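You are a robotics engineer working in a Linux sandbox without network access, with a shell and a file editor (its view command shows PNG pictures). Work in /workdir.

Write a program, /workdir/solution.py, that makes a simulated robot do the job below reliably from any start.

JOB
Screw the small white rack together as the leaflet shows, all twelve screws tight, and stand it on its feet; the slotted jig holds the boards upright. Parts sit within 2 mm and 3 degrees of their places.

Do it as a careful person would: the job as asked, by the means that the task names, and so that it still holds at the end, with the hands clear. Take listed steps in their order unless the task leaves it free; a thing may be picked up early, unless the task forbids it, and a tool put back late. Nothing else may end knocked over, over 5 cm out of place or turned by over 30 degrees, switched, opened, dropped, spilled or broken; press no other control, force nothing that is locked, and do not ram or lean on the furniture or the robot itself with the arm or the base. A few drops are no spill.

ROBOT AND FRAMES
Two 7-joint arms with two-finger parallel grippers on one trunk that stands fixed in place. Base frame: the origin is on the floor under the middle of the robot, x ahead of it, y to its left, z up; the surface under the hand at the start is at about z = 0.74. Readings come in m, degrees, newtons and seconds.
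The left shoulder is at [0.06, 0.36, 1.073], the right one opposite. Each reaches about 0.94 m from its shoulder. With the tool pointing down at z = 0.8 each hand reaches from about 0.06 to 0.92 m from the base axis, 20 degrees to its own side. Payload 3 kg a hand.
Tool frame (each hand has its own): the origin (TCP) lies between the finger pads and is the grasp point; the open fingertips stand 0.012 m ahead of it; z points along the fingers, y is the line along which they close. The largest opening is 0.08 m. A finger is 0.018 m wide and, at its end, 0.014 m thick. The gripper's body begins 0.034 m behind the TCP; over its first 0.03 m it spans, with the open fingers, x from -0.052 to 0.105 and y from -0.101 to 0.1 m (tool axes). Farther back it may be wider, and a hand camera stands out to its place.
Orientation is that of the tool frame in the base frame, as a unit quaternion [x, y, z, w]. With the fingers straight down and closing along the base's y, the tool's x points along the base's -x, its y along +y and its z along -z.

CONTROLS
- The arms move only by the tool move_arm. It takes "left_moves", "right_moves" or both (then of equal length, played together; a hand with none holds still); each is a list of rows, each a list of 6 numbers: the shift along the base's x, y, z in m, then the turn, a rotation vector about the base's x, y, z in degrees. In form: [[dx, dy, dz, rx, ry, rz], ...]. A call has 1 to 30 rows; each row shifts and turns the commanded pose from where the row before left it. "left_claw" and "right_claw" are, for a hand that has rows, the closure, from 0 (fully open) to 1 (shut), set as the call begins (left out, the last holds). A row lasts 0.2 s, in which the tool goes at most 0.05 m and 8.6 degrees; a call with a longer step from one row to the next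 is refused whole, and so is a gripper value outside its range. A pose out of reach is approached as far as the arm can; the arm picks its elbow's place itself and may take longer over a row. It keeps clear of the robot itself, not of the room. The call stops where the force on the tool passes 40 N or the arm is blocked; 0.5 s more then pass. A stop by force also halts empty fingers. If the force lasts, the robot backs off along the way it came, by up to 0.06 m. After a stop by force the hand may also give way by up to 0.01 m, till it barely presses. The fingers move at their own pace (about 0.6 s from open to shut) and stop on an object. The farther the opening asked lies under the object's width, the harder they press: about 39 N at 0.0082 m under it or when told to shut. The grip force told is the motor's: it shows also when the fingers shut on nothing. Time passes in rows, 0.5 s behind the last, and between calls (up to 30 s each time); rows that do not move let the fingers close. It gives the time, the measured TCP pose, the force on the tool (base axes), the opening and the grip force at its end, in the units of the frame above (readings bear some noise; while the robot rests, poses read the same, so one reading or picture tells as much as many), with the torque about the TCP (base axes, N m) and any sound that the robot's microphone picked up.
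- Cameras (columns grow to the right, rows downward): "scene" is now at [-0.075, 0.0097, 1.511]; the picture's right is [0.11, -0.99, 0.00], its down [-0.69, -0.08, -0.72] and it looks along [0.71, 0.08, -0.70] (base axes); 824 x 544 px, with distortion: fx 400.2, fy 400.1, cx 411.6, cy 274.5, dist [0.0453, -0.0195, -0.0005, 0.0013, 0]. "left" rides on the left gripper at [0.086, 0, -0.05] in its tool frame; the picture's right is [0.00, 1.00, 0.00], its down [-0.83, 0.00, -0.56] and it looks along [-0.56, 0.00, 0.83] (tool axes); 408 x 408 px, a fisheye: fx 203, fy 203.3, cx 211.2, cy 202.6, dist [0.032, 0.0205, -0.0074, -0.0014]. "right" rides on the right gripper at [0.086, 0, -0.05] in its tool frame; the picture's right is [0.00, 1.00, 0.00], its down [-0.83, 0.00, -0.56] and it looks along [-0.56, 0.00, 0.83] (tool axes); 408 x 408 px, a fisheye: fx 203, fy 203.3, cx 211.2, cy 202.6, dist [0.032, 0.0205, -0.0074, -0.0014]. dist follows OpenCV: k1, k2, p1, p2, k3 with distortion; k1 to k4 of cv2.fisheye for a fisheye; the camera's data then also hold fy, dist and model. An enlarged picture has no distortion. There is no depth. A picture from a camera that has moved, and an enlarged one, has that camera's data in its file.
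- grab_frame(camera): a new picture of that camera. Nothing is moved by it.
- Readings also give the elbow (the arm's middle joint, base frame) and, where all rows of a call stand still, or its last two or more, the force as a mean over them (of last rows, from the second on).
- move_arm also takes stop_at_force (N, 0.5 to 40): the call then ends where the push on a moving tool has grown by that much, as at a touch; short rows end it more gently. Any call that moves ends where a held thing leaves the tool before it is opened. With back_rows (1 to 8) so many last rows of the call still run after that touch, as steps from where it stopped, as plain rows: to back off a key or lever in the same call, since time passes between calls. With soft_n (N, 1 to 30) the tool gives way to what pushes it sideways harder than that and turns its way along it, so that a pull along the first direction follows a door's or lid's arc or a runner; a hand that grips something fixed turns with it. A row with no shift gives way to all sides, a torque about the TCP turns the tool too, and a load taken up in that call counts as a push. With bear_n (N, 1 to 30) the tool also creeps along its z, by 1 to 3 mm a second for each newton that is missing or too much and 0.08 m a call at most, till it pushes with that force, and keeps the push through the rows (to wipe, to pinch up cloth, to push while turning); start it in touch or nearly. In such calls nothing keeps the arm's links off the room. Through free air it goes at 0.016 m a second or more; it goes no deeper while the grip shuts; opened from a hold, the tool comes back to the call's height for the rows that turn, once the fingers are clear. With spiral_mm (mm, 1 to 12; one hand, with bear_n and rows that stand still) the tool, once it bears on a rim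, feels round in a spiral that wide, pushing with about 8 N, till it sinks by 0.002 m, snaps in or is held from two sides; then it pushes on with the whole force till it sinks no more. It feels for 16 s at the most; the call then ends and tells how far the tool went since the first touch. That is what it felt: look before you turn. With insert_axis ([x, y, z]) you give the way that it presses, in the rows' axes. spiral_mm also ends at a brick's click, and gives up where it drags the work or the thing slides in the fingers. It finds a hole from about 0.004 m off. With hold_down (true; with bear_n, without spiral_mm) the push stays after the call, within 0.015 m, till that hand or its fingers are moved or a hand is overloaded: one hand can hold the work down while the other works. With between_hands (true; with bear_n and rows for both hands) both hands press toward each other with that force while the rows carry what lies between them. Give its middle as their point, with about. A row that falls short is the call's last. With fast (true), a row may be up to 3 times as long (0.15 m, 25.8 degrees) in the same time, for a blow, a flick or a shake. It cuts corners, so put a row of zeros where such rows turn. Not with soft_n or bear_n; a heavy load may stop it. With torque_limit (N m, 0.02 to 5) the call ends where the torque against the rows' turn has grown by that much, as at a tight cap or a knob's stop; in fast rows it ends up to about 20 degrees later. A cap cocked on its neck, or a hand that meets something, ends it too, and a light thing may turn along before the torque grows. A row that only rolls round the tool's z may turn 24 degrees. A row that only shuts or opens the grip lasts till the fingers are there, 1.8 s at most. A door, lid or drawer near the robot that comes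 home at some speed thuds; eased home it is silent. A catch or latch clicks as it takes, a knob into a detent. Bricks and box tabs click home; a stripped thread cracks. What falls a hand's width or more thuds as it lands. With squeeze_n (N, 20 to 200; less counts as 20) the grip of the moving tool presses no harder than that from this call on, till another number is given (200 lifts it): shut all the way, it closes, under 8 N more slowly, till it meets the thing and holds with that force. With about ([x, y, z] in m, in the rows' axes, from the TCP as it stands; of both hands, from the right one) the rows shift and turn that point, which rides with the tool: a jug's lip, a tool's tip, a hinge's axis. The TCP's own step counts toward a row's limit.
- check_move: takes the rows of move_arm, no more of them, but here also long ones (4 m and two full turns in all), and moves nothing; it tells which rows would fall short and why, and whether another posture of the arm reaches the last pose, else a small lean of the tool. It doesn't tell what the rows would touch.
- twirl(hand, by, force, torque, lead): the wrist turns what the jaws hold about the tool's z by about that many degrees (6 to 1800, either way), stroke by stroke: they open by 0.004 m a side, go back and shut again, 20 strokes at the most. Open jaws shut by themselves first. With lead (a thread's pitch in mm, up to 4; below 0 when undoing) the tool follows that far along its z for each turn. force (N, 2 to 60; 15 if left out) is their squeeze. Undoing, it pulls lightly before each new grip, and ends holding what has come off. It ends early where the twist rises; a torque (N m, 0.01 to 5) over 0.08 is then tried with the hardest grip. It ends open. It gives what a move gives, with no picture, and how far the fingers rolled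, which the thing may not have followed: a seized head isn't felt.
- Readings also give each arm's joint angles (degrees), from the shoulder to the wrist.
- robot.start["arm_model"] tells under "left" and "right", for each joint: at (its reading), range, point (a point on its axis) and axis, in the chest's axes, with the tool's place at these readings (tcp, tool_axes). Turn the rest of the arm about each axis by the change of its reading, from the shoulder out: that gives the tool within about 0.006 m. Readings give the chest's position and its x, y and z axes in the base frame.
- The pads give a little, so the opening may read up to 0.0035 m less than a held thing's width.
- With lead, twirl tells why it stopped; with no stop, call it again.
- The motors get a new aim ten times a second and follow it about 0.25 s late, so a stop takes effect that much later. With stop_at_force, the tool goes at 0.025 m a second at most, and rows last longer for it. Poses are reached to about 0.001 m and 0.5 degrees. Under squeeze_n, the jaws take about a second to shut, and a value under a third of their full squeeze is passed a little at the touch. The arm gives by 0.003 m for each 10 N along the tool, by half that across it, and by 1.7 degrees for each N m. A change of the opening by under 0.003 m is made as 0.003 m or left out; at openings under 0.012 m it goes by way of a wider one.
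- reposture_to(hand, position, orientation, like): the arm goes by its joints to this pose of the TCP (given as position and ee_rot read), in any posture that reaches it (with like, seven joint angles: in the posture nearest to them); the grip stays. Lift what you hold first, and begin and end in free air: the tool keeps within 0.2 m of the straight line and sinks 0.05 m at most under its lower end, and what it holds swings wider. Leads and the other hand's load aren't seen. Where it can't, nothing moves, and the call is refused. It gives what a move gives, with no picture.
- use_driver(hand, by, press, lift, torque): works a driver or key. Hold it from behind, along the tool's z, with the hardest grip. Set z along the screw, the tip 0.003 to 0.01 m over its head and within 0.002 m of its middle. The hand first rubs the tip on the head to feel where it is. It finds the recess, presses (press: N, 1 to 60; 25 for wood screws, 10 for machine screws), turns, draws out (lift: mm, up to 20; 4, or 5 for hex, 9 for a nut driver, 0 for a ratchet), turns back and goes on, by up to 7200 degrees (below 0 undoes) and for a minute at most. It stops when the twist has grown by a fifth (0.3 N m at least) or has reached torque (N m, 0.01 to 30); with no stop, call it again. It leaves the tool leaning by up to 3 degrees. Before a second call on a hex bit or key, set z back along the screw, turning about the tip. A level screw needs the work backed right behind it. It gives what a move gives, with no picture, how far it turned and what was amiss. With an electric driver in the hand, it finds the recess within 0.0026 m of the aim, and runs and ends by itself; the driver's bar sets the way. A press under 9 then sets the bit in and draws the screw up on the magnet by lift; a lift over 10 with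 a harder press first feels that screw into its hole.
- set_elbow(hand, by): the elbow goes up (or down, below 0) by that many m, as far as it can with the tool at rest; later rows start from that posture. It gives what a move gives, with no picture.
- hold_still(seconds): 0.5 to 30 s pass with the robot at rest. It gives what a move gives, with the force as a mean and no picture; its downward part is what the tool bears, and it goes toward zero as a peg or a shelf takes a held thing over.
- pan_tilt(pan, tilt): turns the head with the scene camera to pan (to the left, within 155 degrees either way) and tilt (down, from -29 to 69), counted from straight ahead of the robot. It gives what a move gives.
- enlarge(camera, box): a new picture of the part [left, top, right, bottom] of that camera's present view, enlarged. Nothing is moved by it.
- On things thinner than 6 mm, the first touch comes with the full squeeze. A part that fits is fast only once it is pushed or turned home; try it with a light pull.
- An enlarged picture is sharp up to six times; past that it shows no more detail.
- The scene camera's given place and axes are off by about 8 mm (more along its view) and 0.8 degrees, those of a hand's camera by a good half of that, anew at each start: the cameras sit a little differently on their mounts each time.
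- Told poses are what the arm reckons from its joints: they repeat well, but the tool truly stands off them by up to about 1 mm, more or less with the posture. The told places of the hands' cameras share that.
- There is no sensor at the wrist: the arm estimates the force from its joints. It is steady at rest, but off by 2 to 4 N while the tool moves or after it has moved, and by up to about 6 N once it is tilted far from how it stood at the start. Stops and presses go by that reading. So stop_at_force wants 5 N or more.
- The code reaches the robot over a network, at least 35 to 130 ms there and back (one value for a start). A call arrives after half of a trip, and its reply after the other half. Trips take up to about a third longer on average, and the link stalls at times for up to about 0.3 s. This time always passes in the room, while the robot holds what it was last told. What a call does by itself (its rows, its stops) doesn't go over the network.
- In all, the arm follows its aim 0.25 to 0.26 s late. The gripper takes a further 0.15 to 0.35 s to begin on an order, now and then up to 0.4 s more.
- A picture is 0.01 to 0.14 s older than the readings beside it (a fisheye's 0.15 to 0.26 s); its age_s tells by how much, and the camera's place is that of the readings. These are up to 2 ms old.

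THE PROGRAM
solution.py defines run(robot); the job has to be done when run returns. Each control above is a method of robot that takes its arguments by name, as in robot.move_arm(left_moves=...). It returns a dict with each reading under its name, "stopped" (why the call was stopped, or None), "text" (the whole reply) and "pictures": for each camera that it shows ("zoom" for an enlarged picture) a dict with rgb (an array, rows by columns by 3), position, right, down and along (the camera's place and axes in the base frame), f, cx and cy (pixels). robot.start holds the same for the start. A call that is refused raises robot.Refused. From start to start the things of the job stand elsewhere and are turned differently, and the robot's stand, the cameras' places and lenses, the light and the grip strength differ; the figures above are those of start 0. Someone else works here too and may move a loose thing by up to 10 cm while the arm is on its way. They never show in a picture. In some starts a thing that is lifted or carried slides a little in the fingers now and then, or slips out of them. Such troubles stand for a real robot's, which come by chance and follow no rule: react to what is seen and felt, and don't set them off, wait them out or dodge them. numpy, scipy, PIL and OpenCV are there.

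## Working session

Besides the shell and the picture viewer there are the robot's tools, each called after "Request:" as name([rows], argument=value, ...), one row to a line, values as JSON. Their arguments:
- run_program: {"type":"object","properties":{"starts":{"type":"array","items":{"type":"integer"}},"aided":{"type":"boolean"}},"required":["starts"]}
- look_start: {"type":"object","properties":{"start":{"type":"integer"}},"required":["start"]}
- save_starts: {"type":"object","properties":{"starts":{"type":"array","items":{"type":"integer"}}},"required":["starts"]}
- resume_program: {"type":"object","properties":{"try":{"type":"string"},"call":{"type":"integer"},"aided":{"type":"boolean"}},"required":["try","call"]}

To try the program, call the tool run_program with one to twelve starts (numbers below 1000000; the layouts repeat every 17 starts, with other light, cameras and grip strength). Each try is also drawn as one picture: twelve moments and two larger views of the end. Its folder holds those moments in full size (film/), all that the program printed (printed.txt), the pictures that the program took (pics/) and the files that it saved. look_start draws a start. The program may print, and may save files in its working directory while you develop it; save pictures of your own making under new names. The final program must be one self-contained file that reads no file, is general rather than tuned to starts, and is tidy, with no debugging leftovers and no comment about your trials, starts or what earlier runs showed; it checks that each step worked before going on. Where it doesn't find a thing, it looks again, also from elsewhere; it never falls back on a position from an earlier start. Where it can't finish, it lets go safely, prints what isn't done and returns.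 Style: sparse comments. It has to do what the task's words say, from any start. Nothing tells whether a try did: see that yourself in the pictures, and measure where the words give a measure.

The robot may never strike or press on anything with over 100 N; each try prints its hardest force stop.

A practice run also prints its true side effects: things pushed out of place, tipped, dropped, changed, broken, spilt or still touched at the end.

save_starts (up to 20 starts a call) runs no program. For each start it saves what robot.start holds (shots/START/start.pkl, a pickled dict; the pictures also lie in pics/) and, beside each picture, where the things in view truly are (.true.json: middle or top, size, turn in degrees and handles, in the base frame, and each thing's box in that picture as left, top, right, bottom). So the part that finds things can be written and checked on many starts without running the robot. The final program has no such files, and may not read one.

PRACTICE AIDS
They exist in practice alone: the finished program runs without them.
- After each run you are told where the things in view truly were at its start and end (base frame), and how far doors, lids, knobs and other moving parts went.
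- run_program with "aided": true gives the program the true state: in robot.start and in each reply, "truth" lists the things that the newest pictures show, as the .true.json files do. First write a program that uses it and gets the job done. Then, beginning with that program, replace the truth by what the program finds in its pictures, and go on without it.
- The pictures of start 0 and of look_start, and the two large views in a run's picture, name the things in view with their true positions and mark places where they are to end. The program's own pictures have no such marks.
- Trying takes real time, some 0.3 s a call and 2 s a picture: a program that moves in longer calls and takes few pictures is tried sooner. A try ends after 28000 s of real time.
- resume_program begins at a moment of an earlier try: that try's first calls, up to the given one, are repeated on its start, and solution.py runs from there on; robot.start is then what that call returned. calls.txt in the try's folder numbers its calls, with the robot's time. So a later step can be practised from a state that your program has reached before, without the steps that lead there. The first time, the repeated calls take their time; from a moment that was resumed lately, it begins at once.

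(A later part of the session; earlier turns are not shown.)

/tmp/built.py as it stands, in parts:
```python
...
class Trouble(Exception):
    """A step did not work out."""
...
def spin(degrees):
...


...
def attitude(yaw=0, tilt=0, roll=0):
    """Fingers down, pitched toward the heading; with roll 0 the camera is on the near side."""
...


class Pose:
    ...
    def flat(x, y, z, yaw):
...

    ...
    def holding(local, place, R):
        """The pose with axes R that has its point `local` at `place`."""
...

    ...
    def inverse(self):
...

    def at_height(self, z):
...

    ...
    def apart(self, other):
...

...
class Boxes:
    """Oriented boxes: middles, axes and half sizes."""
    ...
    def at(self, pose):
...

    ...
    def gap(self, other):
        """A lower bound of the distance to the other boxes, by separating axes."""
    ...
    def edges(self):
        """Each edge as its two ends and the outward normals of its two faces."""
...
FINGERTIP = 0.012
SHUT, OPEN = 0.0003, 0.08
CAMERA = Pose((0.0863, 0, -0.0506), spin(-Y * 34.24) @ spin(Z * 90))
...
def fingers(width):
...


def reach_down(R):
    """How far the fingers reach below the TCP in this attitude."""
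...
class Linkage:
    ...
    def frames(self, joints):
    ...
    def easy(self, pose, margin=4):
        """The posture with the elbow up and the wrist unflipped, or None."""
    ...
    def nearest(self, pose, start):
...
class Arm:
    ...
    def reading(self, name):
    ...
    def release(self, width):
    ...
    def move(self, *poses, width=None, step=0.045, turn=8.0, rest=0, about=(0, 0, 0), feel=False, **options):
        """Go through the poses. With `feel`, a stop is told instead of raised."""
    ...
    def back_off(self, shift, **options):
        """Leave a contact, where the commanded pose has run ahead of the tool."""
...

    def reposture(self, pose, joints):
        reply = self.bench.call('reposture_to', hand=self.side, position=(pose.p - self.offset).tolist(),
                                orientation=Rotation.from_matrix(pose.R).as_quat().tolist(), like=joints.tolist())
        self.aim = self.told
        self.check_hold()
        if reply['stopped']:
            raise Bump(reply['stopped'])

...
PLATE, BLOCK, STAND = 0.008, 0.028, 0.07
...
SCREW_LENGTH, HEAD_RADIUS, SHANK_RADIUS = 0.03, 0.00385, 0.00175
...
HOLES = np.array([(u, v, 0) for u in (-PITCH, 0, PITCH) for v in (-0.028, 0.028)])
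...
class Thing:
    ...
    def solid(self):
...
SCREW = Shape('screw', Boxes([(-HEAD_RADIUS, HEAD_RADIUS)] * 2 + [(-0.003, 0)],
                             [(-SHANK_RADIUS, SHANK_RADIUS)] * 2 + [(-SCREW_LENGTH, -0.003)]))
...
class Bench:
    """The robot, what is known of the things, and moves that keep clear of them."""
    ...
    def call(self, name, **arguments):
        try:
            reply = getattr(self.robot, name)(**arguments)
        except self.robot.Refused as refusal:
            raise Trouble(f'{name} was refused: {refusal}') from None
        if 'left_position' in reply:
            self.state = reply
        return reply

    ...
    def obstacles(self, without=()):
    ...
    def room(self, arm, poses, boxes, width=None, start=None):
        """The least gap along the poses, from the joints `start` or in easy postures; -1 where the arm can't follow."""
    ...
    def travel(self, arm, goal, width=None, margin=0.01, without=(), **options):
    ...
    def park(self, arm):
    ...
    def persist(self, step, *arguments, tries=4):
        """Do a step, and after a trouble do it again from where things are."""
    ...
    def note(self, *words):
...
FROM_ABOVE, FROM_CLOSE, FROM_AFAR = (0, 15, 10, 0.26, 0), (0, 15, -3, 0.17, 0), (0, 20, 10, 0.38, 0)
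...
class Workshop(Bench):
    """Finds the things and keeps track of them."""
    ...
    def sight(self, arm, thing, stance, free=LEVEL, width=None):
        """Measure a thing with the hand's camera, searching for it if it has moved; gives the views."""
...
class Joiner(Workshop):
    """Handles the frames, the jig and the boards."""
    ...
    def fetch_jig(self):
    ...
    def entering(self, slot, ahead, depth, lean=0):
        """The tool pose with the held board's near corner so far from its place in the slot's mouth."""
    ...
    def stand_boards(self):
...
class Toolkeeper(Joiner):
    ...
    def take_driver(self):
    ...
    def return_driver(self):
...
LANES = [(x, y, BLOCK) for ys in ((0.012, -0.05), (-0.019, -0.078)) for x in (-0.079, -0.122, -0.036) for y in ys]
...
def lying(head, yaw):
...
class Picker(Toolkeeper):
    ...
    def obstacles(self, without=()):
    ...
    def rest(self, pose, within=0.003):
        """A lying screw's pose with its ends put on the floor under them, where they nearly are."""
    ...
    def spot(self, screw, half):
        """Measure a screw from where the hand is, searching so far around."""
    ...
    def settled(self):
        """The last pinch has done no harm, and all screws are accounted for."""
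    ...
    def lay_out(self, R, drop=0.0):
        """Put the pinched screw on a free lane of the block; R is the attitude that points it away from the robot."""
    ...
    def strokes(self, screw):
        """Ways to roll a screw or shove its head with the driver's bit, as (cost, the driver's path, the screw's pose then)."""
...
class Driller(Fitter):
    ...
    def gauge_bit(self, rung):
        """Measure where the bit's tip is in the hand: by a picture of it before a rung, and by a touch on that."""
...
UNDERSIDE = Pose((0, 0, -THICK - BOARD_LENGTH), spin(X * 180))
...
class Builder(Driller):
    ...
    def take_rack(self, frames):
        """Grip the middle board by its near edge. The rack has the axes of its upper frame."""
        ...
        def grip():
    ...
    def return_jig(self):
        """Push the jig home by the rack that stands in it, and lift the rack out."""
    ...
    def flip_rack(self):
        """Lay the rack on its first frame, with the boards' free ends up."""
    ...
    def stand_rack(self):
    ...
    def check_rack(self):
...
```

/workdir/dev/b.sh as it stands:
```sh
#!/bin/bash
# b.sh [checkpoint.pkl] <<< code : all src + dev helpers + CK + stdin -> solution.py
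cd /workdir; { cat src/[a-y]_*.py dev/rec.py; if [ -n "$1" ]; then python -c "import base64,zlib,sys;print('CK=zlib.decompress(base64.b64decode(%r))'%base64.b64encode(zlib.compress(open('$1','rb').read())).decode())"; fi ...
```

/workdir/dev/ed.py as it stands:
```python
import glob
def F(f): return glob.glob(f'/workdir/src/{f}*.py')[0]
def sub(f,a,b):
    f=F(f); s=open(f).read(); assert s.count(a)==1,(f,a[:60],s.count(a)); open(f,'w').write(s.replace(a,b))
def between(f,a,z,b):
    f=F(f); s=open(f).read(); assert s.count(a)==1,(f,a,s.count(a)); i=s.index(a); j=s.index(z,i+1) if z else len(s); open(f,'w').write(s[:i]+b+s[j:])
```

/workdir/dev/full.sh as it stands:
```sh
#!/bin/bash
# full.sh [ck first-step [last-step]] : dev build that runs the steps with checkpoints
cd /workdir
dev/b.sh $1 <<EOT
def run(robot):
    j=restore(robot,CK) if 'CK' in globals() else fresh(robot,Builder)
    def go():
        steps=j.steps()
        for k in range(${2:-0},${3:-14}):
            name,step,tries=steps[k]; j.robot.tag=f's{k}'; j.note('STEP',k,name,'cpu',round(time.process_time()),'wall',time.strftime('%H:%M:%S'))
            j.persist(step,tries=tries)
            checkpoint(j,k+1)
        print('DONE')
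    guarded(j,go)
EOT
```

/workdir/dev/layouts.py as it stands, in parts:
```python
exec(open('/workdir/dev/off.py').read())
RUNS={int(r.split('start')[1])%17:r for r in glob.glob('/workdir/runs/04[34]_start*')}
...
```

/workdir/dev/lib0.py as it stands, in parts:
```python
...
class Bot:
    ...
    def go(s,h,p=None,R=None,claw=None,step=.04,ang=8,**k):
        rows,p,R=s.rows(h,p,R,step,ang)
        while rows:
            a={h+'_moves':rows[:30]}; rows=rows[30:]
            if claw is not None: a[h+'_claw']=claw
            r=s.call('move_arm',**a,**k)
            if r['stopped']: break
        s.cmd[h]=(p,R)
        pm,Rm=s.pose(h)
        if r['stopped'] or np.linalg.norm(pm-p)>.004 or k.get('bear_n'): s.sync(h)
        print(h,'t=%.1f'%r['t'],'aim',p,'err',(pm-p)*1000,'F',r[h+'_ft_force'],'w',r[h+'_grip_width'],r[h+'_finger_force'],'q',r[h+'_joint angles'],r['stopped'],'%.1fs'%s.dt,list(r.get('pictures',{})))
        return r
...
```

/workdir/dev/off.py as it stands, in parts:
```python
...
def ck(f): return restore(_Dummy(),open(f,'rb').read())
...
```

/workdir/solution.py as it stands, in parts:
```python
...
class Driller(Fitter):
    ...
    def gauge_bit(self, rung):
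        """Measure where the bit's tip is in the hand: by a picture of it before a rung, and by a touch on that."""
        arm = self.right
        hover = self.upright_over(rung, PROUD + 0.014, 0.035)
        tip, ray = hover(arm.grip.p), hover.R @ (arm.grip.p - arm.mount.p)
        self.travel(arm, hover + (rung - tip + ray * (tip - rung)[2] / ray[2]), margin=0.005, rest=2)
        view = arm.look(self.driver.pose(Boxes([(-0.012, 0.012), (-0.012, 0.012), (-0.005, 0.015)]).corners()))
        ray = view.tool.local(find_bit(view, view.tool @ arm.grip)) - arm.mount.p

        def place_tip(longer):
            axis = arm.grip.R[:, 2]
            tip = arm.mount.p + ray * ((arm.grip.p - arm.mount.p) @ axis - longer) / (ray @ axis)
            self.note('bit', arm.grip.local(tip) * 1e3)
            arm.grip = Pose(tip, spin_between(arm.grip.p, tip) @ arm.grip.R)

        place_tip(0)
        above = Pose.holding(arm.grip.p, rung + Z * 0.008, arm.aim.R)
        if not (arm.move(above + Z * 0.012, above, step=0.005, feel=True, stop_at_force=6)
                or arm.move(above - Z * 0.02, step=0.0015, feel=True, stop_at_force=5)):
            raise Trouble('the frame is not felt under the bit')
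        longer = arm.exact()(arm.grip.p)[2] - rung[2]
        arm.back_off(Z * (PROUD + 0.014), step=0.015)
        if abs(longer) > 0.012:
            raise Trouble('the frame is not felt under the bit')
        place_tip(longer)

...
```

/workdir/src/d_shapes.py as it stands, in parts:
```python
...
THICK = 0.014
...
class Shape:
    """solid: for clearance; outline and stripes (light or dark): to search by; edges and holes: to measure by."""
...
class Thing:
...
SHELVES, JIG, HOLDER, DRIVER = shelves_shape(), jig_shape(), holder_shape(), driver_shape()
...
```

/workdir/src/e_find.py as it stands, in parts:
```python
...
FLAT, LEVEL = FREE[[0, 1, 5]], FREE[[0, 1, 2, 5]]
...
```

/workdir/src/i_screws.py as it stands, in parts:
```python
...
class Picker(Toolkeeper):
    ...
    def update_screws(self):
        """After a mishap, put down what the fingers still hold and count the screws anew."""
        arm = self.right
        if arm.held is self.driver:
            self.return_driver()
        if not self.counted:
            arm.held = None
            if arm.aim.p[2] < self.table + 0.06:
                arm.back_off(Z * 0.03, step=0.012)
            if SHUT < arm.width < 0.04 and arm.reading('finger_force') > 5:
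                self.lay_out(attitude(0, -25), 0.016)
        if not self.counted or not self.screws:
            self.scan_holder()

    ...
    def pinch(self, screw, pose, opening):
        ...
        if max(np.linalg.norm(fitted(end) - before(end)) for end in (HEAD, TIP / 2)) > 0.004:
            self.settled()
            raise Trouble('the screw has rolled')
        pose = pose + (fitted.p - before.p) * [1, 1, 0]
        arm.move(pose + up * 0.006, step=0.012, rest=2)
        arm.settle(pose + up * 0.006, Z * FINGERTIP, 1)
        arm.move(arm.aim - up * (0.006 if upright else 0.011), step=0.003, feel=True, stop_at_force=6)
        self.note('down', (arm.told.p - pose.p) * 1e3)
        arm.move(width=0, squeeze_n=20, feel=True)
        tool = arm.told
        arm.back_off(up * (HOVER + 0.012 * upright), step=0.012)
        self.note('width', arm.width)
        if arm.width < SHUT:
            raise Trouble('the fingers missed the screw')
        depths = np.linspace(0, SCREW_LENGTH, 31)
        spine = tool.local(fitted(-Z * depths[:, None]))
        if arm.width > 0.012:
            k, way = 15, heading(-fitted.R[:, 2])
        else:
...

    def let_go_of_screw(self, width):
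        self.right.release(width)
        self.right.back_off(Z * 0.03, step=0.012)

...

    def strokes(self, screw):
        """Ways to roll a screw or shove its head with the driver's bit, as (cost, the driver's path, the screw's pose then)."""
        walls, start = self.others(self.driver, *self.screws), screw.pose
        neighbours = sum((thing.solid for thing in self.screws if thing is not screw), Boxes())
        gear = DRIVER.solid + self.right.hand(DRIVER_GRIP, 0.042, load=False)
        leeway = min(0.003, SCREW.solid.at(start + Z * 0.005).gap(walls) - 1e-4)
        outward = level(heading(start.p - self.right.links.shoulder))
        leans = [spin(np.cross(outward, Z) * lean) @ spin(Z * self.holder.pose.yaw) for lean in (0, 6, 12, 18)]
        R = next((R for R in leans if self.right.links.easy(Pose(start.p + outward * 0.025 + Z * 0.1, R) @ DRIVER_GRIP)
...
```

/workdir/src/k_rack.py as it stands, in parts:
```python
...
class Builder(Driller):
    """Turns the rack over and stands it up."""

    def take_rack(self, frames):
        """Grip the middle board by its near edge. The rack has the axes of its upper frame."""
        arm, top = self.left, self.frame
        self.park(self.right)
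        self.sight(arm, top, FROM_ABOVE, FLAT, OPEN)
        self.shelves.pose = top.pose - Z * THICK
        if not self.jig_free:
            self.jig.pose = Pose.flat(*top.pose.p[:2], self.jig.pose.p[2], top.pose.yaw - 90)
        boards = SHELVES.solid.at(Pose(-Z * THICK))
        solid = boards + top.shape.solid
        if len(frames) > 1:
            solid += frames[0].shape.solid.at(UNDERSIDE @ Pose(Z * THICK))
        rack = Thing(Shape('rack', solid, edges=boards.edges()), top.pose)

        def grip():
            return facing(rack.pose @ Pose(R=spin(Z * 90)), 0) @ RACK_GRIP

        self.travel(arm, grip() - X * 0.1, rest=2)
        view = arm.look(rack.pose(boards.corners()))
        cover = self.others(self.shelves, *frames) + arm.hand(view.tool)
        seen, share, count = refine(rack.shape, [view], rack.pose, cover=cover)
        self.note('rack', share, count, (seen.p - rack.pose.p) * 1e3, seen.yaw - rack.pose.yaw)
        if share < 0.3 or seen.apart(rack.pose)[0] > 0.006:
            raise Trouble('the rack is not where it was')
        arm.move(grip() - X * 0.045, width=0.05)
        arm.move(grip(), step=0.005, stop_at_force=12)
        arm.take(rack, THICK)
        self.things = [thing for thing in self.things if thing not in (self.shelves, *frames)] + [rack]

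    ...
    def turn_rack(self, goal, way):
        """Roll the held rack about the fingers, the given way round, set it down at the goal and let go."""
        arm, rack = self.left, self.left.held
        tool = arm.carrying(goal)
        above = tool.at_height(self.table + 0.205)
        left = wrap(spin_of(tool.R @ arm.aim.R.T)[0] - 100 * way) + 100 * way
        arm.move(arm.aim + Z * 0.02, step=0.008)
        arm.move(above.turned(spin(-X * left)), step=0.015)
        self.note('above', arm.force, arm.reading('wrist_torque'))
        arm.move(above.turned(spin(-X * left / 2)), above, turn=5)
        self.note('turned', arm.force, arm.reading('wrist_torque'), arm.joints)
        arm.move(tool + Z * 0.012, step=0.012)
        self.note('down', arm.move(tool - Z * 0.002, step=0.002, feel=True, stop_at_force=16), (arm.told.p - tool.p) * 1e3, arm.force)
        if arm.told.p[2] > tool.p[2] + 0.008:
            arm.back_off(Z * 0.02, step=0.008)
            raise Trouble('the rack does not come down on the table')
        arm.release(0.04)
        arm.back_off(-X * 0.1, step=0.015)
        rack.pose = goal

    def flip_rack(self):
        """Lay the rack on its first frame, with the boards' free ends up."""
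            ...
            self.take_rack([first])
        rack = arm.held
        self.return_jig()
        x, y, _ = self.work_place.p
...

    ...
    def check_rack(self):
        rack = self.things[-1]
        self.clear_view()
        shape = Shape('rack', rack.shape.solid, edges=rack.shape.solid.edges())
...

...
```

View /tmp/a.png

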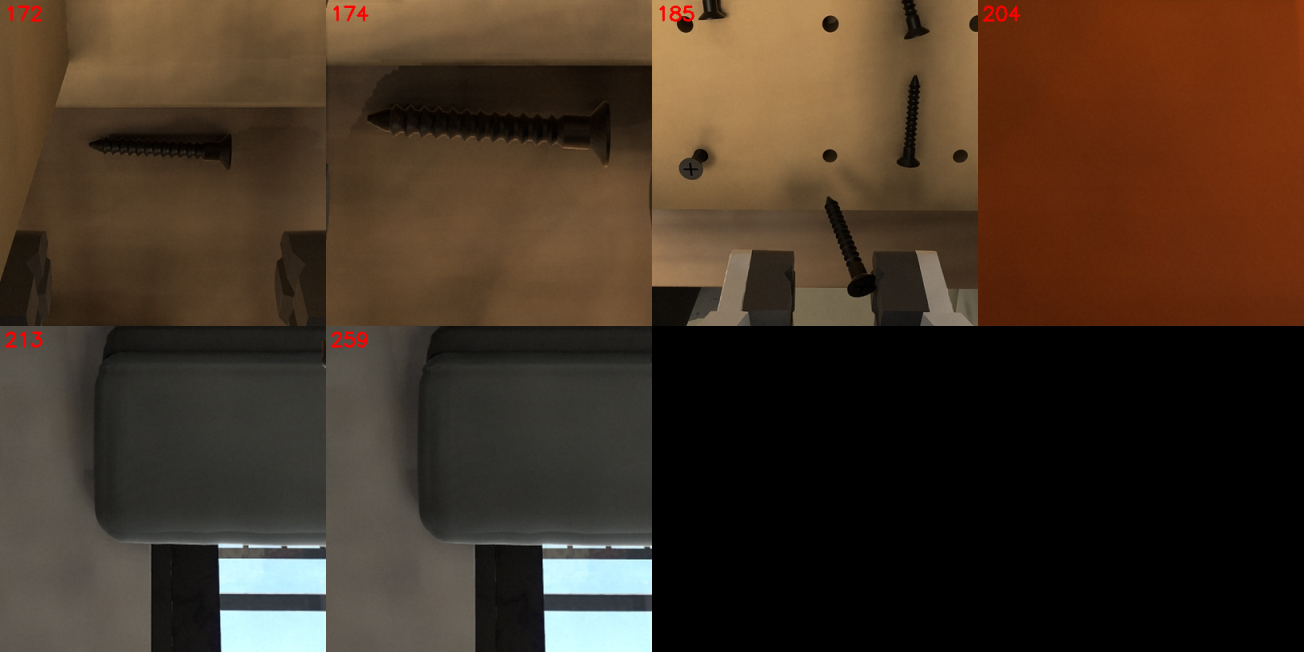

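```bash
cd /workdir && grep -h "width" runs/049*/notes.txt runs/04[4-8]*/notes.txt | awk '{print $4*1000}' | sort -n | awk '{printf "%.1f ",$1}' | fold -w 200; echo; python - <<'EOF'
exec(open('/workdir/dev/ed.py').read())
sub('i_s',"""            if SHUT < arm.width < 0.04 and arm.reading('finger_force') > 5:
                self.lay_out(attitude(0, -25), 0.016)
""","""            self.empty_fingers()
""")
between('i_s',"    def let_go_of_screw(self, width):","    def strokes(self, screw):",'''    def pinching(self):
        """Shut the fingers, and tell whether something is between them."""
        self.right.move(width=0, squeeze_n=20, feel=True)
        return self.right.width > SHUT

    def let_go_of_screw(self, width):
        self.right.release(width)
        self.right.back_off(Z * 0.03, step=0.012)
        if self.pinching():
            raise Trouble('the screw clings to a finger')

    def free_lane(self, R):
        """A place on the block for the pinched screw and the tool's pose; R is the attitude that points it ahead."""
        arm, holder, boxes = self.right, self.holder.pose, self.obstacles()
        head, width = arm.grip.p if arm.held else Z * FINGERTIP, arm.width + 0.009
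        others = sum((screw.solid for screw in self.screws if screw is not arm.held), Boxes())
        for turn, lane in itertools.product((0, 180), LANES):
            place = lying(holder(lane) + Z * HEAD_RADIUS, holder.yaw + turn)
            turned = spin(Z * (holder.yaw + turn)) @ R
            pose = Pose.holding(head, place.p, turned).at_height(self.table + BLOCK + reach_down(turned))
            if (SCREW.solid.at(place).gap(others) > 0.008 and fingers(width).at(pose).gap(others) > 0.001
                    and self.room(arm, [pose + Z * z for z in (0.01, 0.03)], boxes, width) > 0.002):
                return self.rest(place), pose
        raise Trouble('there is no room for the screw on the holder')

    def empty_fingers(self):
        """Drop what the fingers hold on the block; a screw that clings to a pad is wiped off on it."""
        arm = self.right
        for tilt, lowest in ((-25, 0.016), (-30, -0.004), (25, -0.004)):
            if not self.pinching():
                return
            pose = self.free_lane(attitude(0, tilt))[1]
            self.travel(arm, pose + Z * 0.04, margin=0.005)
            arm.move(pose + Z * 0.016, step=0.012)
            arm.release(min(arm.width + 0.009, OPEN))
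            arm.move(pose + Z * lowest, step=0.003, feel=True, stop_at_force=10)
            arm.back_off(Z * 0.03, step=0.012)

    def put_aside(self, screw):
        """Lay the pinched screw where it can be pinched directly."""
        arm = self.right
        place, pose = self.free_lane(lying(0 * X, 0).R @ arm.grip.R.T)
        self.travel(arm, pose + Z * 0.025, margin=0.005)
        arm.move(pose + Z * 0.005, step=0.012)
        arm.move(pose - Z * 0.004, step=0.003, feel=True, stop_at_force=6)
        self.let_go_of_screw(arm.width + 0.009)
        screw.pose = place
        self.spot(screw, 0.03)
        self.note('laid')
        self.settled()

''')
sub('i_s',"""        arm.move(width=0, squeeze_n=20, feel=True)
        tool = arm.told
""","""        self.pinching()
        tool = arm.told
""")
EOF
```

```text
0.0 0.0 0.0 0.0 0.0 0.0 0.0 0.7 2.4 2.7 2.7 2.7 2.7 2.7 2.7 2.7 2.8 2.8 2.8 2.8 2.8 2.8 2.8 2.9 2.9 3.0 3.1 5.6 5.9 5.9 5.9 5.9 5.9 6.0 6.1 6.1 6.1 6.1 6.2 6.2 6.2 6.2 6.2 6.2 6.2 6.2 6.2 6.2 6.2 6.2 
6.2 6.2 6.2 6.2 6.2 6.2 6.2 6.2 6.2 6.2 6.3 6.3 6.3 6.3 6.3 6.3 6.3 6.3 6.3 6.3 6.3 6.4 6.4 6.4 6.5 6.5 6.5 6.5 6.5 6.5 6.5 6.5 6.5 6.5 6.5 6.5 6.5 6.5 6.5 6.5 6.5 6.5 6.5 6.5 6.5 6.5 6.5 6.5 6.5 6.5 
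6.5 6.5 6.5 6.5 6.5 6.5 6.5 6.5 6.5 6.6 6.6 6.6 6.6 6.6 6.6 6.6 6.6 6.6 6.6 6.6 6.6 6.6 6.6 6.6 6.7 6.7 6.7 6.8 6.8 6.8 6.8 6.8 6.8 6.8 6.8 6.8 6.8 6.8 6.8 6.8 6.8 6.8 6.8 6.8 6.8 6.8 6.8 6.8 6.8 6.8 
6.8 7.0 10.1 29.1 29.3 
```

```bash
cd /workdir && python - <<'EOF'
exec(open('/workdir/dev/ed.py').read())
between('k_',"    def take_rack(self, frames):","        def grip():",'''    def take_rack(self, frames):
        """Grip the middle board by its near edge. The rack has the axes of its upper frame."""
        arm, top = self.left, self.frame
        if self.rack in self.things:
            arm.move(width=0.04)
            arm.back_off(-X * 0.1, step=0.015)
            top.pose = self.rack.pose
            self.things = [thing for thing in self.things if thing is not self.rack] + [self.shelves, *frames]
        self.park(self.right)
        self.sight(arm, top, FROM_ABOVE, FLAT, OPEN)
        self.shelves.pose = top.pose - Z * THICK
        if not self.jig_free:
            self.jig.pose = Pose.flat(*top.pose.p[:2], self.jig.pose.p[2], top.pose.yaw - 90)
        boards = SHELVES.solid.at(Pose(-Z * THICK))
        solid = boards + top.shape.solid
        if len(frames) > 1:
            frames[0].pose = top.pose @ UNDERSIDE @ Pose(Z * THICK)
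            solid += frames[0].solid.at(top.pose.inverse())
        self.rack = rack = Thing(Shape('rack', solid, edges=boards.edges()), top.pose)

''')
sub('k_','''    """Turns the rack over and stands it up."""

''','''    """Turns the rack over and stands it up."""

    rack = None

''')
sub('k_',"""        rack = arm.held
        self.return_jig()""","""        rack = self.rack
        self.return_jig()""")
sub('k_',"        rack = self.things[-1]\n","        rack = self.rack\n")
sub('k_',"arm, rack = self.left, self.left.held","arm, rack = self.left, self.rack")
EOF
cat src/d_shapes.py >/dev/null; cat src/e_find.py src/e_screws.py
```

```text
# ---------------------------------------------------------------- finding and measuring

def cue_map(kind, views, points):
    """How clearly each point of a plane shows an edge (as a doubled angle), a stripe, a spot or orange."""
    pitch = np.linalg.norm(points[0, 1] - points[0, 0])
    total, count = np.zeros(points.shape[:2] + (2,), np.float32), np.zeros(points.shape[:2], np.float32)
    for view in views:
        plan, seen = view.plan(points), view.sees(points, 6)
        if kind == 'edge':
            plan = cv2.GaussianBlur(plan, (0, 0), 0.7)
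            gx, gy = (cv2.Sobel(plan, cv2.CV_32F, *order, scale=1 / 8) for order in ((1, 0), (0, 1)))
            xx, yy, xy = (gx * gx).sum(2), (gy * gy).sum(2), (gx * gy).sum(2)
            total += np.dstack([xx - yy, 2 * xy]) * (seen / (xx + yy + 0.07 ** 2))[..., None]
        elif kind == 'orange':
            total[..., 0] += np.clip((plan[..., 0] - plan[..., 1] - 0.45) / 0.15, 0, 1) * seen
        else:
            window = np.ones((2 * int((0.007 if kind == 'spot' else 0.017) / pitch) + 1,) * 2, np.uint8)
            if kind == 'light':
                relief = cv2.morphologyEx(plan[..., 2], cv2.MORPH_TOPHAT, window)
            else:
                relief = cv2.morphologyEx(plan.mean(2), cv2.MORPH_BLACKHAT, window)
            total[..., 0] += np.minimum(relief / 0.4, 1) * seen
        count += seen
    return total / np.maximum(count, 1)[..., None]


def stencil(kind, lines, side):
    """The pattern that lines (in pixels from the middle) leave on a cue map, less its surroundings."""
    image = np.zeros((2 * side + 1, 2 * side + 1, 2), np.float32)
    for a, b in lines:
        length = np.linalg.norm(b - a)
        x, y = np.round(np.linspace(a, b, 1 + int(2 * length))[:, :2] + side).astype(int).T
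        value = -level(2 * heading(b - a)) if kind == 'edge' else X
        np.add.at(image, (y, x), value[:2] * length / len(x))
    blur = {'edge': 3.5, 'spot': 3.5, 'orange': 30}.get(kind, 7)
    return cv2.GaussianBlur(image, (0, 0), 0.8) - 0.8 * cv2.GaussianBlur(image, (0, 0), blur)


def search(shape, views, centre, half, yaws, pitch=0.002, count=1):
    """The best flat poses, with their scores, of a shape whose origin is near `centre`, at that height."""
    side = int(np.linalg.norm(shape.outline[:, :2, :2], axis=2).max() / pitch) + 12
    layers = []
    for kind, lines in shape.cues:
        weight = pitch / np.linalg.norm(lines[:, 1] - lines[:, 0], axis=1).sum() / len(shape.cues)
        for z in np.unique(lines[:, 0, 2]):
            points = grid(Pose(centre + Z * z), np.add(half, side * pitch), pitch)
            layers.append((kind, lines[lines[:, 0, 2] == z] / pitch, cue_map(kind, views, points) * weight))
    best = turns = None
    for yaw in yaws:
        score = sum(cv2.matchTemplate(np.float32(cues), stencil(kind, lines @ spin(Z * yaw).T, side), cv2.TM_CCORR)
                    for kind, lines, cues in layers)
        if best is None:
            best, turns = score, np.full(score.shape, float(yaw))
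        turns[score > best] = yaw
        best = np.maximum(best, score)
    found = []
    for _ in range(count):
        row, column = np.unravel_index(best.argmax(), best.shape)
        x, y = centre[:2] + (np.array([column, row]) - (np.array(best.shape[::-1]) - 1) / 2) * pitch
        found.append((Pose.flat(x, y, centre[2], turns[row, column]), float(best[row, column])))
        cv2.circle(best, (int(column), int(row)), int(0.06 / pitch), -1, -1)
    return found


def locate(shape, views, centre, half, yaw=0, turn=90, count=3):
    """A coarse search, then a fine one at the likeliest places; gives poses and scores, the best first."""
    rough = search(shape, views, centre, half, yaw + np.arange(-turn, turn + 1, 4.0), 0.004, count)
    fine = [search(shape, views, pose.p, (0.01, 0.01), pose.yaw + np.array([-3, -1, 1, 3]))[0] for pose, _ in rough]
    return sorted(fine, key=lambda found: -found[1])


def identify_frame(views, pose):
    """Which frame has its holes at the pose, and its pose the right way round."""
    def likeness(choice):
        rail = choice[0].cues[1][1]
        points = np.linspace(rail[:, 0], rail[:, 1], 200).reshape(-1, 3)
        points = choice[1](points[points[:, 0] > 0.14])
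        tones = [view.sample(view.project(points[view.sees(points)])[None])[0, :, 2]
                 for view in views if view.sees(points).any()]
        return np.mean(np.concatenate(tones)) if tones else 0.0

    return max(itertools.product(FRAMES, (pose, pose.turned(spin(Z * 180)))), key=likeness)


def edge_marks(view, shape, pose, reach, cover=Boxes(), spacing=0.004):
    """Points of the shape's visible edges, with the edge found beside each in the picture."""
    eye = pose.local(view.pose.p)
    points, ways = [], []
    for a, b, *normals in shape.edges:
        if max(unit(eye - (a + b) / 2) @ normal for normal in normals) > 0.03:
            count = max(1, int(np.linalg.norm(b - a) / spacing))
            points.append(a + (b - a) * (np.arange(count)[:, None] + 0.5) / count)
            ways.append(np.tile(unit(b - a), (count, 1)))
    return trace(view, pose, np.vstack(points), np.vstack(ways), reach, shape.solid.at(pose) + cover)


def trace(view, pose, points, ways, reach, cover, dark=False):
    """Find the edges that run along `ways` beside the points; with `dark`, those that are dark on one given side."""
    keep = view.sees(pose(points), 5) & ~cover.hide(view.pose.p, pose(points))
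    if not keep.any():
        return None
    points, ways = points[keep], ways[keep]
    pixels, scale = view.project(pose(points)), view.scale(pose(points))
    along = unit(view.project(pose(points + ways * 1e-3)) - pixels)
    across = along[:, ::-1] * [-1, 1]
    span = np.maximum(reach * scale, 2.5)
    offsets = np.linspace(-1.25, 1.25, 41) * span[:, None]
    line = pixels[:, None] + offsets[..., None] * across[:, None]
    half = np.maximum(span / 16, 0.8)[:, None, None] * across[:, None]
    slope = sum(view.sample(line + side + half) - view.sample(line + side - half)
                for side in (along[:, None] * k for k in (-2, -1, 0, 1, 2))) / 5
    slope = np.maximum(slope.mean(2), 0) if dark else np.linalg.norm(slope, axis=2)
    peak = 1 + (slope * np.exp(-0.7 * (offsets / span[:, None]) ** 2))[:, 1:-1].argmax(1)
    rows = np.arange(len(peak))
    left, top, right = (slope[rows, peak + k] for k in (-1, 0, 1))
    shift = offsets[rows, peak] + span / 16 * np.clip((right - left) / (4 * top - 2 * left - 2 * right + 1e-9), -1, 1)
    weight = np.clip(top / 0.2, 0, 1) * (top > 0.05)
    return points, pixels + shift[:, None] * across, across / scale[:, None], weight


def find_hole(view, pose, radius, reach):
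    """The pixel of the middle of a dark disc near the origin of a pose, on its xy plane, or None."""
    pitch = radius / 8
    points = grid(pose, reach + 2 * radius, pitch)
    if not view.sees(pose(np.array([[1, 0, 0], [-1, 0, 0], [0, 1, 0], [0, -1, 0]]) * radius * 1.3)).all():
        return None
    plan = view.plan(points).mean(2)
    y, x = np.mgrid[-14:15, -14:15]
    distance = np.hypot(x, y)
    inner, outer = distance < 7.5, (distance > 9) & (distance < 13)
    match = cv2.matchTemplate(plan, np.float32(outer / outer.sum() - inner / inner.sum()), cv2.TM_CCORR)
    _, contrast, _, place = cv2.minMaxLoc(match)
    if contrast < 0.3:
        return None
    middle = np.array(place) + 14.0
    light = np.exp(plan)
    angles = np.linspace(0, 2 * np.pi, 40, endpoint=False)
    spokes, radii = np.c_[np.cos(angles), np.sin(angles)], np.linspace(4, 12, 33)
    for _ in range(2):
        profile = view.sample(middle + spokes[:, None] * radii[:, None], light)
        slope = np.maximum(np.diff(profile, axis=1), 0) ** 2 + 1e-9
        rim = slope @ (radii[1:] + radii[:-1]) / 2 / slope.sum(1)
        circle = least_squares(lambda v: spokes @ v[:2] + v[2] - rim, [0, 0, 8], loss='cauchy', f_scale=0.3)
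        middle = middle + circle.x[:2]
    if abs(circle.x[2] - 8) > 2 or np.median(abs(circle.fun)) > 0.6:
        return None
    return view.project(pose([*((middle - (np.array(plan.shape) - 1) / 2) * pitch), 0]))


def hole_marks(view, shape, pose, reach, cover=Boxes()):
    """Like edge_marks, two marks for each hole that shows."""
    marks = []
    for hole in shape.holes[~cover.hide(view.pose.p, pose(shape.holes))]:
        pixel = find_hole(view, pose @ Pose(hole), shape.radius, reach)
        if pixel is not None:
            marks += [(hole, pixel, axis / view.scale(pose(hole)), 1.0) for axis in np.eye(2)]
    return tuple(map(np.array, zip(*marks))) if marks else None


def misfit(view, marks, pose):
    points, pixels, across, _ = marks
    return ((view.project(pose(points)) - pixels) * across).sum(1)


def freedom(pose, shifts=(), turns=()):
    """Unit steps of a pose along and about directions of the base frame."""
    return np.array([np.r_[way @ pose.R * 1e-3, 0, 0, 0] for way in shifts]
                    + [np.r_[0, 0, 0, way @ pose.R * 0.5] for way in turns])


FREE = np.diag([1e-3] * 3 + [0.5] * 3)
FLAT, LEVEL = FREE[[0, 1, 5]], FREE[[0, 1, 2, 5]]


def refine(shape, views, pose, free=FLAT, reaches=(0.006, 0.003, 0.0015, 0.001), marker=edge_marks, cover=Boxes()):
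    """Fit the pose to the pictures; gives it with the share of marks that agree, and the number of their points."""
    share, agreed = 0.0, 0
    for reach in reaches:
        seen = [(view, marks) for view in views if (marks := marker(view, shape, pose, reach, cover))]
        if not seen:
            return pose, 0.0, 0
        weight = np.concatenate([marks[3] for _, marks in seen])

        def errors(change):
            moved = pose.nudged(change @ free)
            return np.r_[np.concatenate([misfit(view, marks, moved) for view, marks in seen]) * weight / reach,
                         change * 2e-5 / reach]

        fit = least_squares(errors, np.zeros(len(free)), loss='cauchy', f_scale=0.25, max_nfev=12)
        pose = pose.nudged(fit.x @ free)
        good = (weight > 0) & (abs(fit.fun[:len(weight)]) < 0.5 * weight)
        share, agreed = good.mean(), len(np.unique(np.vstack([marks[0] for _, marks in seen])[good], axis=0))
    return pose, share, agreed


# ---------------------------------------------------------------- seeing screws

TIP = np.array([0, 0, -SCREW_LENGTH])


def screw_at(head, tip):
    return Pose(head, spin_between(Z, np.subtract(head, tip) + 1e-9))


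def screw_marks(view, shape, pose, reach, cover=Boxes()):
    """Marks on a screw's silhouette: the rim of the head, both sides of the shank and the tip."""
    eye = unit(pose.local(view.pose.p))
    side = unit(np.cross(Z, eye) + 1e-9)
    far = np.cross(Z, side) * np.sign(eye[2])
    points, outward = [], []
    for angle in np.radians(np.arange(-75, 76, 15)):
        spoke = far * np.cos(angle) + side * np.sin(angle)
        normal = np.cross(eye, np.cross(Z, spoke))
        points.append(spoke * HEAD_RADIUS - Z * 0.0005 * (eye[2] < 0))
        outward.append(normal * np.sign(normal @ (spoke + Z * 0.3)))
    slant = np.sqrt(1 - eye[2] ** 2)
    for depth, sign in itertools.product(np.arange(0.005, 0.026, 0.002), (-1, 1)):
        if depth * slant > HEAD_RADIUS * abs(eye[2]) + 0.001:
            points.append(side * sign * SHANK_RADIUS - Z * depth)
            outward.append(side * sign)
    if slant > 0.4:
        points += [TIP + Z * 0.0005] * 2
        outward += [eye * eye[2] - Z] * 2
    return trace(view, pose, np.array(points), unit(np.cross(outward, -eye)), reach, cover, dark=True)


def darkness(view, points, pitch):
    plan = view.plan(points).mean(2)
    window = cv2.getStructuringElement(cv2.MORPH_ELLIPSE, (int(0.011 / pitch) | 1,) * 2)
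    return np.clip((cv2.morphologyEx(plan, cv2.MORPH_BLACKHAT, window) - 0.15) / 0.5, 0, 1)


def screw_stencil(yaw, pitch):
    """A lying screw from above with its head in the middle, less its surroundings."""
    side = int(0.036 / pitch)
    y, x = np.mgrid[-side:side + 1, -side:side + 1] * pitch
    along, across = np.moveaxis(np.dstack([x, y]) @ spin(Z * yaw)[:2, :2], 2, 0)
    radius = np.interp(along, [-0.0008, 0, 0.001, 0.004, 0.025, SCREW_LENGTH],
                       [-1e-3, HEAD_RADIUS, HEAD_RADIUS, SHANK_RADIUS, SHANK_RADIUS, 0], right=-1e-3)
    body = np.float32(np.clip((radius - abs(across)) / pitch + 0.5, 0, 1) * (1 + (along < 0.004)))
    return (body - 0.7 * cv2.GaussianBlur(body, (0, 0), 0.002 / pitch)) / body.sum()


def lying_screws(views, centre, half, cover, pitch=0.0008):
    """Likely poses of screws that lie on the level of `centre`, with their scores."""
    points = grid(Pose(centre + Z * 0.0027), np.add(half, 0.036), pitch)
    total, count = np.zeros((2,) + points.shape[:2], np.float32)
    for view in views:
        hidden = cover.hide(view.pose.p, points[::3, ::3].reshape(-1, 3)).reshape(points[::3, ::3].shape[:2])
        seen = view.sees(points, 4) & ~np.kron(hidden, np.ones((3, 3), bool))[:len(points), :points.shape[1]]
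        total += darkness(view, points, pitch) * seen
        count += seen
    yaws = np.arange(0, 360, 7.5)
    scores = np.array([cv2.matchTemplate(total / np.maximum(count, 1), screw_stencil(yaw, pitch), cv2.TM_CCORR)
                       for yaw in yaws])
    best = scores.max(0)
    side = (len(points) - len(best)) // 2
    found = []
    for row, column in zip(*np.nonzero((best > 0.25) & (best >= cv2.dilate(best, np.ones((7, 7)))))):
        head, way = points[row + side, column + side], level(yaws[scores[:, row, column].argmax()])
        found.append((screw_at(head + Z * 0.001, head + way * SCREW_LENGTH - Z * 0.002), best[row, column]))
    return found


def likeness(views, pose, cover=Boxes(), unseen=0.0):
    """How much darker than their surroundings the parts of a screw at this pose are, from 0 to 1."""
    total, count = np.zeros((2, 10))
    for view in views:
        eye = unit(pose.local(view.pose.p))
        side, slant = unit(np.cross(Z, eye) + 1e-9), max(np.sqrt(1 - eye[2] ** 2), 0.3)
        pairs = [(sign * side * inner - Z * depth, sign * side * outer - Z * depth) for sign in (-1, 1)
                 for depth, inner, outer in ((0.0007, 0.0027, 0.0055), (0.009, 0, 0.0034), (0.016, 0, 0.0034), (0.024, 0, 0.003))]
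        pairs += [(-Z * 0.001, Z * (HEAD_RADIUS * abs(eye[2]) + 0.002) / slant), (TIP + Z * 0.004, TIP - Z * 0.003 / slant)]
        points = pose(np.array(pairs))
        seen = (view.sees(points) & ~cover.hide(view.pose.p, points[:, 0])[:, None]).all(1)
        tones = view.sample(view.project(points)).mean(2)
        total += np.clip((tones[:, 1] - tones[:, 0]) / 0.45, 0, 1) * seen
        count += seen
    weight = np.array([2, 1, 1, 1, 2, 1, 1, 1, 2, 2])
    return np.where(count > 0, total / np.maximum(count, 1), unseen) @ weight / weight.sum()


def fit_screw(views, pose, cover=Boxes(), free=FREE[:5], reaches=(0.003, 0.0015, 0.0008), unseen=0.0):
    """The pose that fits the views best, with its likeness."""
    near = [view for view in views if view.sees(pose(TIP / 2))]
    fitted = refine(SCREW, near, pose, free, reaches, screw_marks, cover)[0]
    return fitted, likeness(near, fitted, cover, unseen) * (fitted.apart(pose)[0] < 0.012)


def overlap(screw, other):
    """The share of a screw's length that runs inside another."""
    distances = np.linalg.norm(screw(np.linspace(0, TIP, 11))[:, None] - other(np.linspace(0, TIP, 31)), axis=2)
    return (distances.min(1) < 0.003).mean()


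def head_shows(views, head, cover=Boxes()):
    """How clearly the dark head of an upright screw shows at a place, from 0 to 1."""
    spokes = np.array([level(yaw) for yaw in range(0, 360, 20)])
    shares = []
    for view in views:
        if view.sees(head + spokes * 0.007).all() and not cover.hide(view.pose.p, head[None])[0]:
            inner, outer = view.sample(view.project(head + spokes * np.array([0.0022, 0.0065])[:, None, None])).mean(2)
            shares.append((np.median(outer) - inner > 0.35).mean())
    return np.mean(shares) if shares else 0.0
```

```bash
cd /workdir && python - <<'EOF'
exec(open('/workdir/dev/ed.py').read())
sub('j_d',"step=0.0015, feel=True, stop_at_force=5)","step=0.0015, feel=True, stop_at_force=6)")
EOF
tail -1 /tmp/o1.txt; dev/full.sh && python - <<'EOF'
import ast,builtins,sys
src=open('/workdir/solution.py').read(); t=ast.parse(src)
# undefined global names
defined=set(dir(builtins))
for n in ast.walk(t):
    if isinstance(n,(ast.FunctionDef,ast.ClassDef)): defined.add(n.name)
    elif isinstance(n,ast.Name) and isinstance(n.ctx,ast.Store): defined.add(n.id)
    elif isinstance(n,ast.arg): defined.add(n.arg)
    elif isinstance(n,ast.alias): defined.add((n.asname or n.name).split('.')[0])
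    elif isinstance(n,ast.ExceptHandler) and n.name: defined.add(n.name)
print({n.id for n in ast.walk(t) if isinstance(n,ast.Name) and n.id not in defined})
attrs={n.attr for n in ast.walk(t) if isinstance(n,ast.Attribute) and isinstance(n.ctx,ast.Store)}|defined
print({n.attr for n in ast.walk(t) if isinstance(n,ast.Attribute) and isinstance(n.value,ast.Name) and n.value.id in('self','arm') and n.attr not in attrs})
EOF
pgrep -fa t2.py; rm -rf /tmp/src_050; cp -r src /tmp/src_050
```

```text
7 47 D D D 1/29 1/41 2/35 2/49 3/55 3/3 5/68 6/76 R2 | 2/41 LEFT [] 0.83
{'CK'}
set()
```

```bash
cd /workdir && cat > dev/fake.py <<'EOF'
exec(open('/workdir/dev/off.py').read())
Bench.note=lambda s,*a:print('   ',*[str(x)[:70] for x in a])
class Fake:
    """kinematic stand-in, for smoke tests only"""
    class Refused(Exception): pass
    def __init__(s,j):
        s.j=j; s.st=dict(j.state); s.pose={a.side:a.told for a in(j.left,j.right)}; s.next_width=[]; s.stop=None; s.n=0; s.log=[]
        for a in(j.left,j.right): a.offset=np.zeros(3); s.put(a.side,s.pose[a.side])
        j.state=dict(s.st)
    def put(s,side,p,q=None):
        a=getattr(s.j,side); s.pose[side]=p
        s.st[side+'_position']=p.p.tolist(); s.st[side+'_ee_rot']=Rotation.from_matrix(p.R).as_quat().tolist()
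        if q is None:
            old=np.array(s.st[side+'_joint angles']); q=a.links.easy(p,0) if abs(old[4])<85 else None
            if q is None: q=a.links.nearest(p,old)
        if q is None: print('UNREACHABLE',side,p.p)
        else: s.st[side+'_joint angles']=list(q)
    def reply(s,stopped=None): return dict(s.st,stopped=stopped)
    def move_arm(s,**k):
        side='left' if 'left_moves' in k else 'right'; p=s.pose[side]; stopped=None
        for r in k[side+'_moves']:
            assert np.linalg.norm(r[:3])<=0.05 and np.linalg.norm(r[3:])<=8.6,r
            n=Pose(p.p+r[:3],spin(r[3:])@p.R)
            if 'stop_at_force' in k and s.stop and s.stop(side,n): stopped='touch'; break
            p=n
        s.put(side,p); s.st['t']+=0.2*len(k[side+'_moves'])+0.5
        if side+'_claw' in k:
            w=(1-k[side+'_claw'])*0.08
            s.st[side+'_grip_width']=max(w,s.next_width.pop(0)) if w==0 and s.next_width else w
        return s.reply(stopped)
    def set_elbow(s,**k): return s.reply()
    def reposture_to(s,hand,position,orientation,like):
        print('    reposture',np.round(like)); s.put(hand,Pose(position,Rotation.from_quat(orientation).as_matrix()),like); return s.reply()
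    def enlarge(s,camera,box):
        c=s.pose[camera]@CAMERA if camera!='scene' else Pose((0,0,1.5),attitude(0,45,90))
        return dict(pictures=dict(zoom=dict(rgb=np.full((408,408,3),128,np.uint8),f=600,cx=204,cy=204,position=c.p,right=c.R[:,0],down=c.R[:,1],along=c.R[:,2])))
def fake(f):
    j=ck(f); j.robot=Fake(j); j.left.aim,j.right.aim=j.left.told,j.right.told
    for a in(j.left,j.right): a.__dict__.setdefault('taken',Pose())
    return j
_measure=Workshop.measure
def measure(self,thing,pose,views,free,reach,holes=4):
    _measure(self,thing,pose,views,free,reach,holes); return 100,pose
Workshop.measure=measure
EOF
cat > /tmp/s1.py <<'EOF'
exec(open('/workdir/dev/fake.py').read())
note=Bench.note; Bench.note=lambda s,*a: None if a[0] in('edges','holes','elbow') else note(s,*a)
print('jig'); j=fake('runs/049_start58/ck_4.pkl'); j.fetch_jig(); print(j.jig.pose.p,j.state['t'])
print('boards'); j=fake('runs/049_start54/ck_6.pkl'); j.robot.next_width=[0.012]*3; j.stand_boards(); print(j.state['t'])
print('held board'); j=fake('runs/049_start54/ck_6.pkl'); j.robot.next_width=[0.012]*3
lead=Joiner.lead_in; cnt=[0]
def failing(self,slot,aside):
    cnt[0]+=1
    if cnt[0]>4: return lead(self,slot,aside)
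    self.robot.stop=lambda side,p:p.p[2]<self.entering(slot,0,0).p[2]; r=lead(self,slot,aside); self.robot.stop=None; return r
Joiner.lead_in=failing; j.persist(j.insert_board,j.boards[0],-1); Joiner.lead_in=lead
print('fingers'); j=fake('runs/049_start54/ck_4.pkl'); j.robot.next_width=[0.006]*3; j.empty_fingers()
print('gauge'); j=fake('runs/049_start54/ck_8.pkl'); j.robot.next_width=[0.040]; j.loose=list(range(6)); j.take_driver()
find_bit=lambda view,pose: pose([0.003,0,0])
j.robot.stop=lambda side,p:p(j.right.grip.p)[2]<j.frame.pose.p[2]+0.001
j.gauge_bit(j.frame.pose(HOLES[0]*X)); j.robot.stop=None; j.return_driver()
print('rack'); j=fake('runs/049_start54/ck_9.pkl'); j.robot.next_width=[0.012]*3
refine0=refine; refine=lambda shape,views,pose,*a,**k:(pose,1.0,100)
j.take_rack([j.frames[0]]); j.left.held=None; j.flip_rack(); print([t.shape.name for t in j.things])
j=fake('runs/049_start54/ck_12.pkl'); j.robot.next_width=[0.012]*3; p=j.frames[0].pose
j.take_rack(j.frames); print(p.apart(j.frames[0].pose)); j.left.held=None; j.stand_rack(); j.check_rack(); print([t.shape.name for t in j.things])
EOF
python /tmp/s1.py 2>&1 | tail -70
```

```text
jig
[0.7165 0.002  0.7801] 321.1
boards
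    reposture [  39.   31.   20.  106. -120.   73.  -43.]
    slot 0.0 -0.04232860267379545
    short -6.000000000000005 [(-0.001, 0.015, 0), (0, 0.038, 0)] [ 1.1 -0.5 -0.1] [-0.03, 0.3, -0.02]
    turned (np.float64(1.1102230246251565e-16), np.float64(7.833745912735564e-16)
    reposture [ 37.  21.   0. 106.  -8.  38.  25.]
    reposture [  33.   15.   18.  123. -122.   66.  -38.]
    slot 0.0 -0.04232860267379543
    short -6.000000000000005 [(-0.001, 0.015, 0), (0, 0.038, 0)] [ 1.1 -0.5 -0.1] [-0.03, 0.3, -0.02]
    turned (np.float64(5.721958498152797e-17), np.float64(5.5329403792269645e-16)
    reposture [ 38.  19.  -0. 104.  -7.  43.  24.]
    reposture [ -10.   -1.   51.  136. -127.   56.  -34.]
    slot 0.0 -0.042328602673795186
    short -5.999999999999894 [(-0.001, 0.015, 0), (0, 0.038, 0)] [ 1.1 -0.5 -0.1] [-0.03, 0.3, -0.02]
    turned (np.float64(1.1102230246251565e-16), np.float64(5.993933384798021e-16)
726.5000000000006
held board
    reposture [  39.   31.   20.  106. -120.   73.  -43.]
    slot 0.0 -0.04232860267379545
    short 32.74185970007293 [(0.006, 0.007, 8)] [ 1.1 -0.5 -0.1] [-0.03, 0.3, -0.02]
    reposture [  42.   40.   17.  104. -122.   76.  -37.]
    slot 0.0 -0.04232860267379523
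    short 32.74185970007293 [(0.006, 0.007, 8)] [ 1.1 -0.5 -0.1] [-0.03, 0.3, -0.02]
    reposture [  42.   40.   17.  104. -122.   76.  -37.]
    slot 0.0 -0.04232860267379523
    short 33.88471684293004 [(0.006, 0.007, 8)] [ 1.1 -0.5 -0.1] [-0.03, 0.3, -0.02]
    reposture [  42.   40.   17.  104. -122.   76.  -37.]
    slot 0.0 -0.04232860267379512
    short 33.88471684293015 [(0.006, 0.007, 8)] [ 1.1 -0.5 -0.1] [-0.03, 0.3, -0.02]
    the board does not go into its slot; trying again
    reposture [  29.    7.   22.  137. -122.   68.  -32.]
    reposture [-24. -26.   0. 147.   0.  59. -24.]
    reposture [  47.   45.   18.   95. -132.   67.  -39.]
    slot 0.0 -0.04232860267379521
    short -5.999999999999894 [(-0.001, 0.015, 0), (0, 0.038, 0)] [ 1.1 -0.5 -0.1] [-0.03, 0.3, -0.02]
    turned (np.float64(1.6653345369377348e-16), np.float64(1.2604338283576462e-15
fingers
gauge
Traceback (most recent call last):
  File "/tmp/s1.py", line 16, in <module>
    j.gauge_bit(j.frame.pose(HOLES[0]*X)); j.robot.stop=None; j.return_driver()
    ~~~~~~~~~~~^^^^^^^^^^^^^^^^^^^^^^^^^^
  File "/tmp/built.py", line 2187, in gauge_bit
    hover = self.upright_over(rung, PROUD + 0.014, 0.035)
  File "/tmp/built.py", line 1617, in upright_over
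    raise Trouble('the place is out of reach')
Trouble: the place is out of reach
```

```bash
cd /workdir && sed -i 's/j.loose=list(range(6)); j.take_driver()/j.loose=list(range(6)); j.park(j.left); j.take_driver()/' /tmp/s1.py && python /tmp/s1.py 2>&1 | sed -n '/^fingers/,$p'
```

```text
fingers
gauge
    bit [3. 0. 0.]
    bit [ 1.173  -0.0041 -2.2857]
    down None [-0.  0. -2.] [0.2 2.5 0.2]
rack
    reposture [  40.   21.   19.  132. -120.   81.  -28.]
    rack 1.0 100 [0. 0. 0.] 0.0
    reposture [39. 14. -1. 94. -6. 58. 22.]
    reposture [  40.   21.   19.  132. -120.   81.  -28.]
    rack 1.0 100 [0. 0. 0.] 0.0
    pushed [-0.005 -0.     0.   ] [ 1.  -1.8 -2. ]
    lifted [ 1.  -1.8 -2. ] [-0.01, 0.14, 0.07]
    above [ 1.  -1.8 -2. ] [-0.01, 0.14, 0.07]
    turned [ 1.  -1.8 -2. ] [-0.01, 0.14, 0.07] [  54.7138   27.708    -7.2001  121.8611 -126.4076   67.9106 -202.    
    down None [ 0. -0. -2.] [ 1.  -1.8 -2. ]
['second frame', 'jig', 'holder', 'driver', 'hand driver', 'insert', 'backdrop', 'backdrop', 'screw', 'screw', 'screw', 'screw', 'screw', 'screw', 'first frame', 'boards']
    reposture [  35.   17.   23.  136. -122.   81.  -27.]
    rack 1.0 100 [0. 0. 0.] 0.0
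(np.float64(0.0009521761986040104), np.float64(0.020509031884039984))
    reposture [35. 11.  2. 98. -6. 58. 22.]
    reposture [  35.   17.   23.  136. -122.   81.  -27.]
    rack 1.0 100 [0. 0. 0.] 0.0
    above [ 0.7 -1.6 -1.6] [-0.04, 0.2, 0.01]
    turned [ 0.7 -1.6 -1.6] [-0.04, 0.2, 0.01] [  27.3443   34.6048   24.4839  115.3346 -132.4348   77.6744   57.    
    down None [ 0.  0. -2.] [ 0.7 -1.6 -1.6]
    reposture [-24. -28.   0. 143.   0.  66. -24.]
    standing 1.0 100 [0. 0. 0.]
['jig', 'holder', 'driver', 'hand driver', 'insert', 'backdrop', 'backdrop', 'rack']
```

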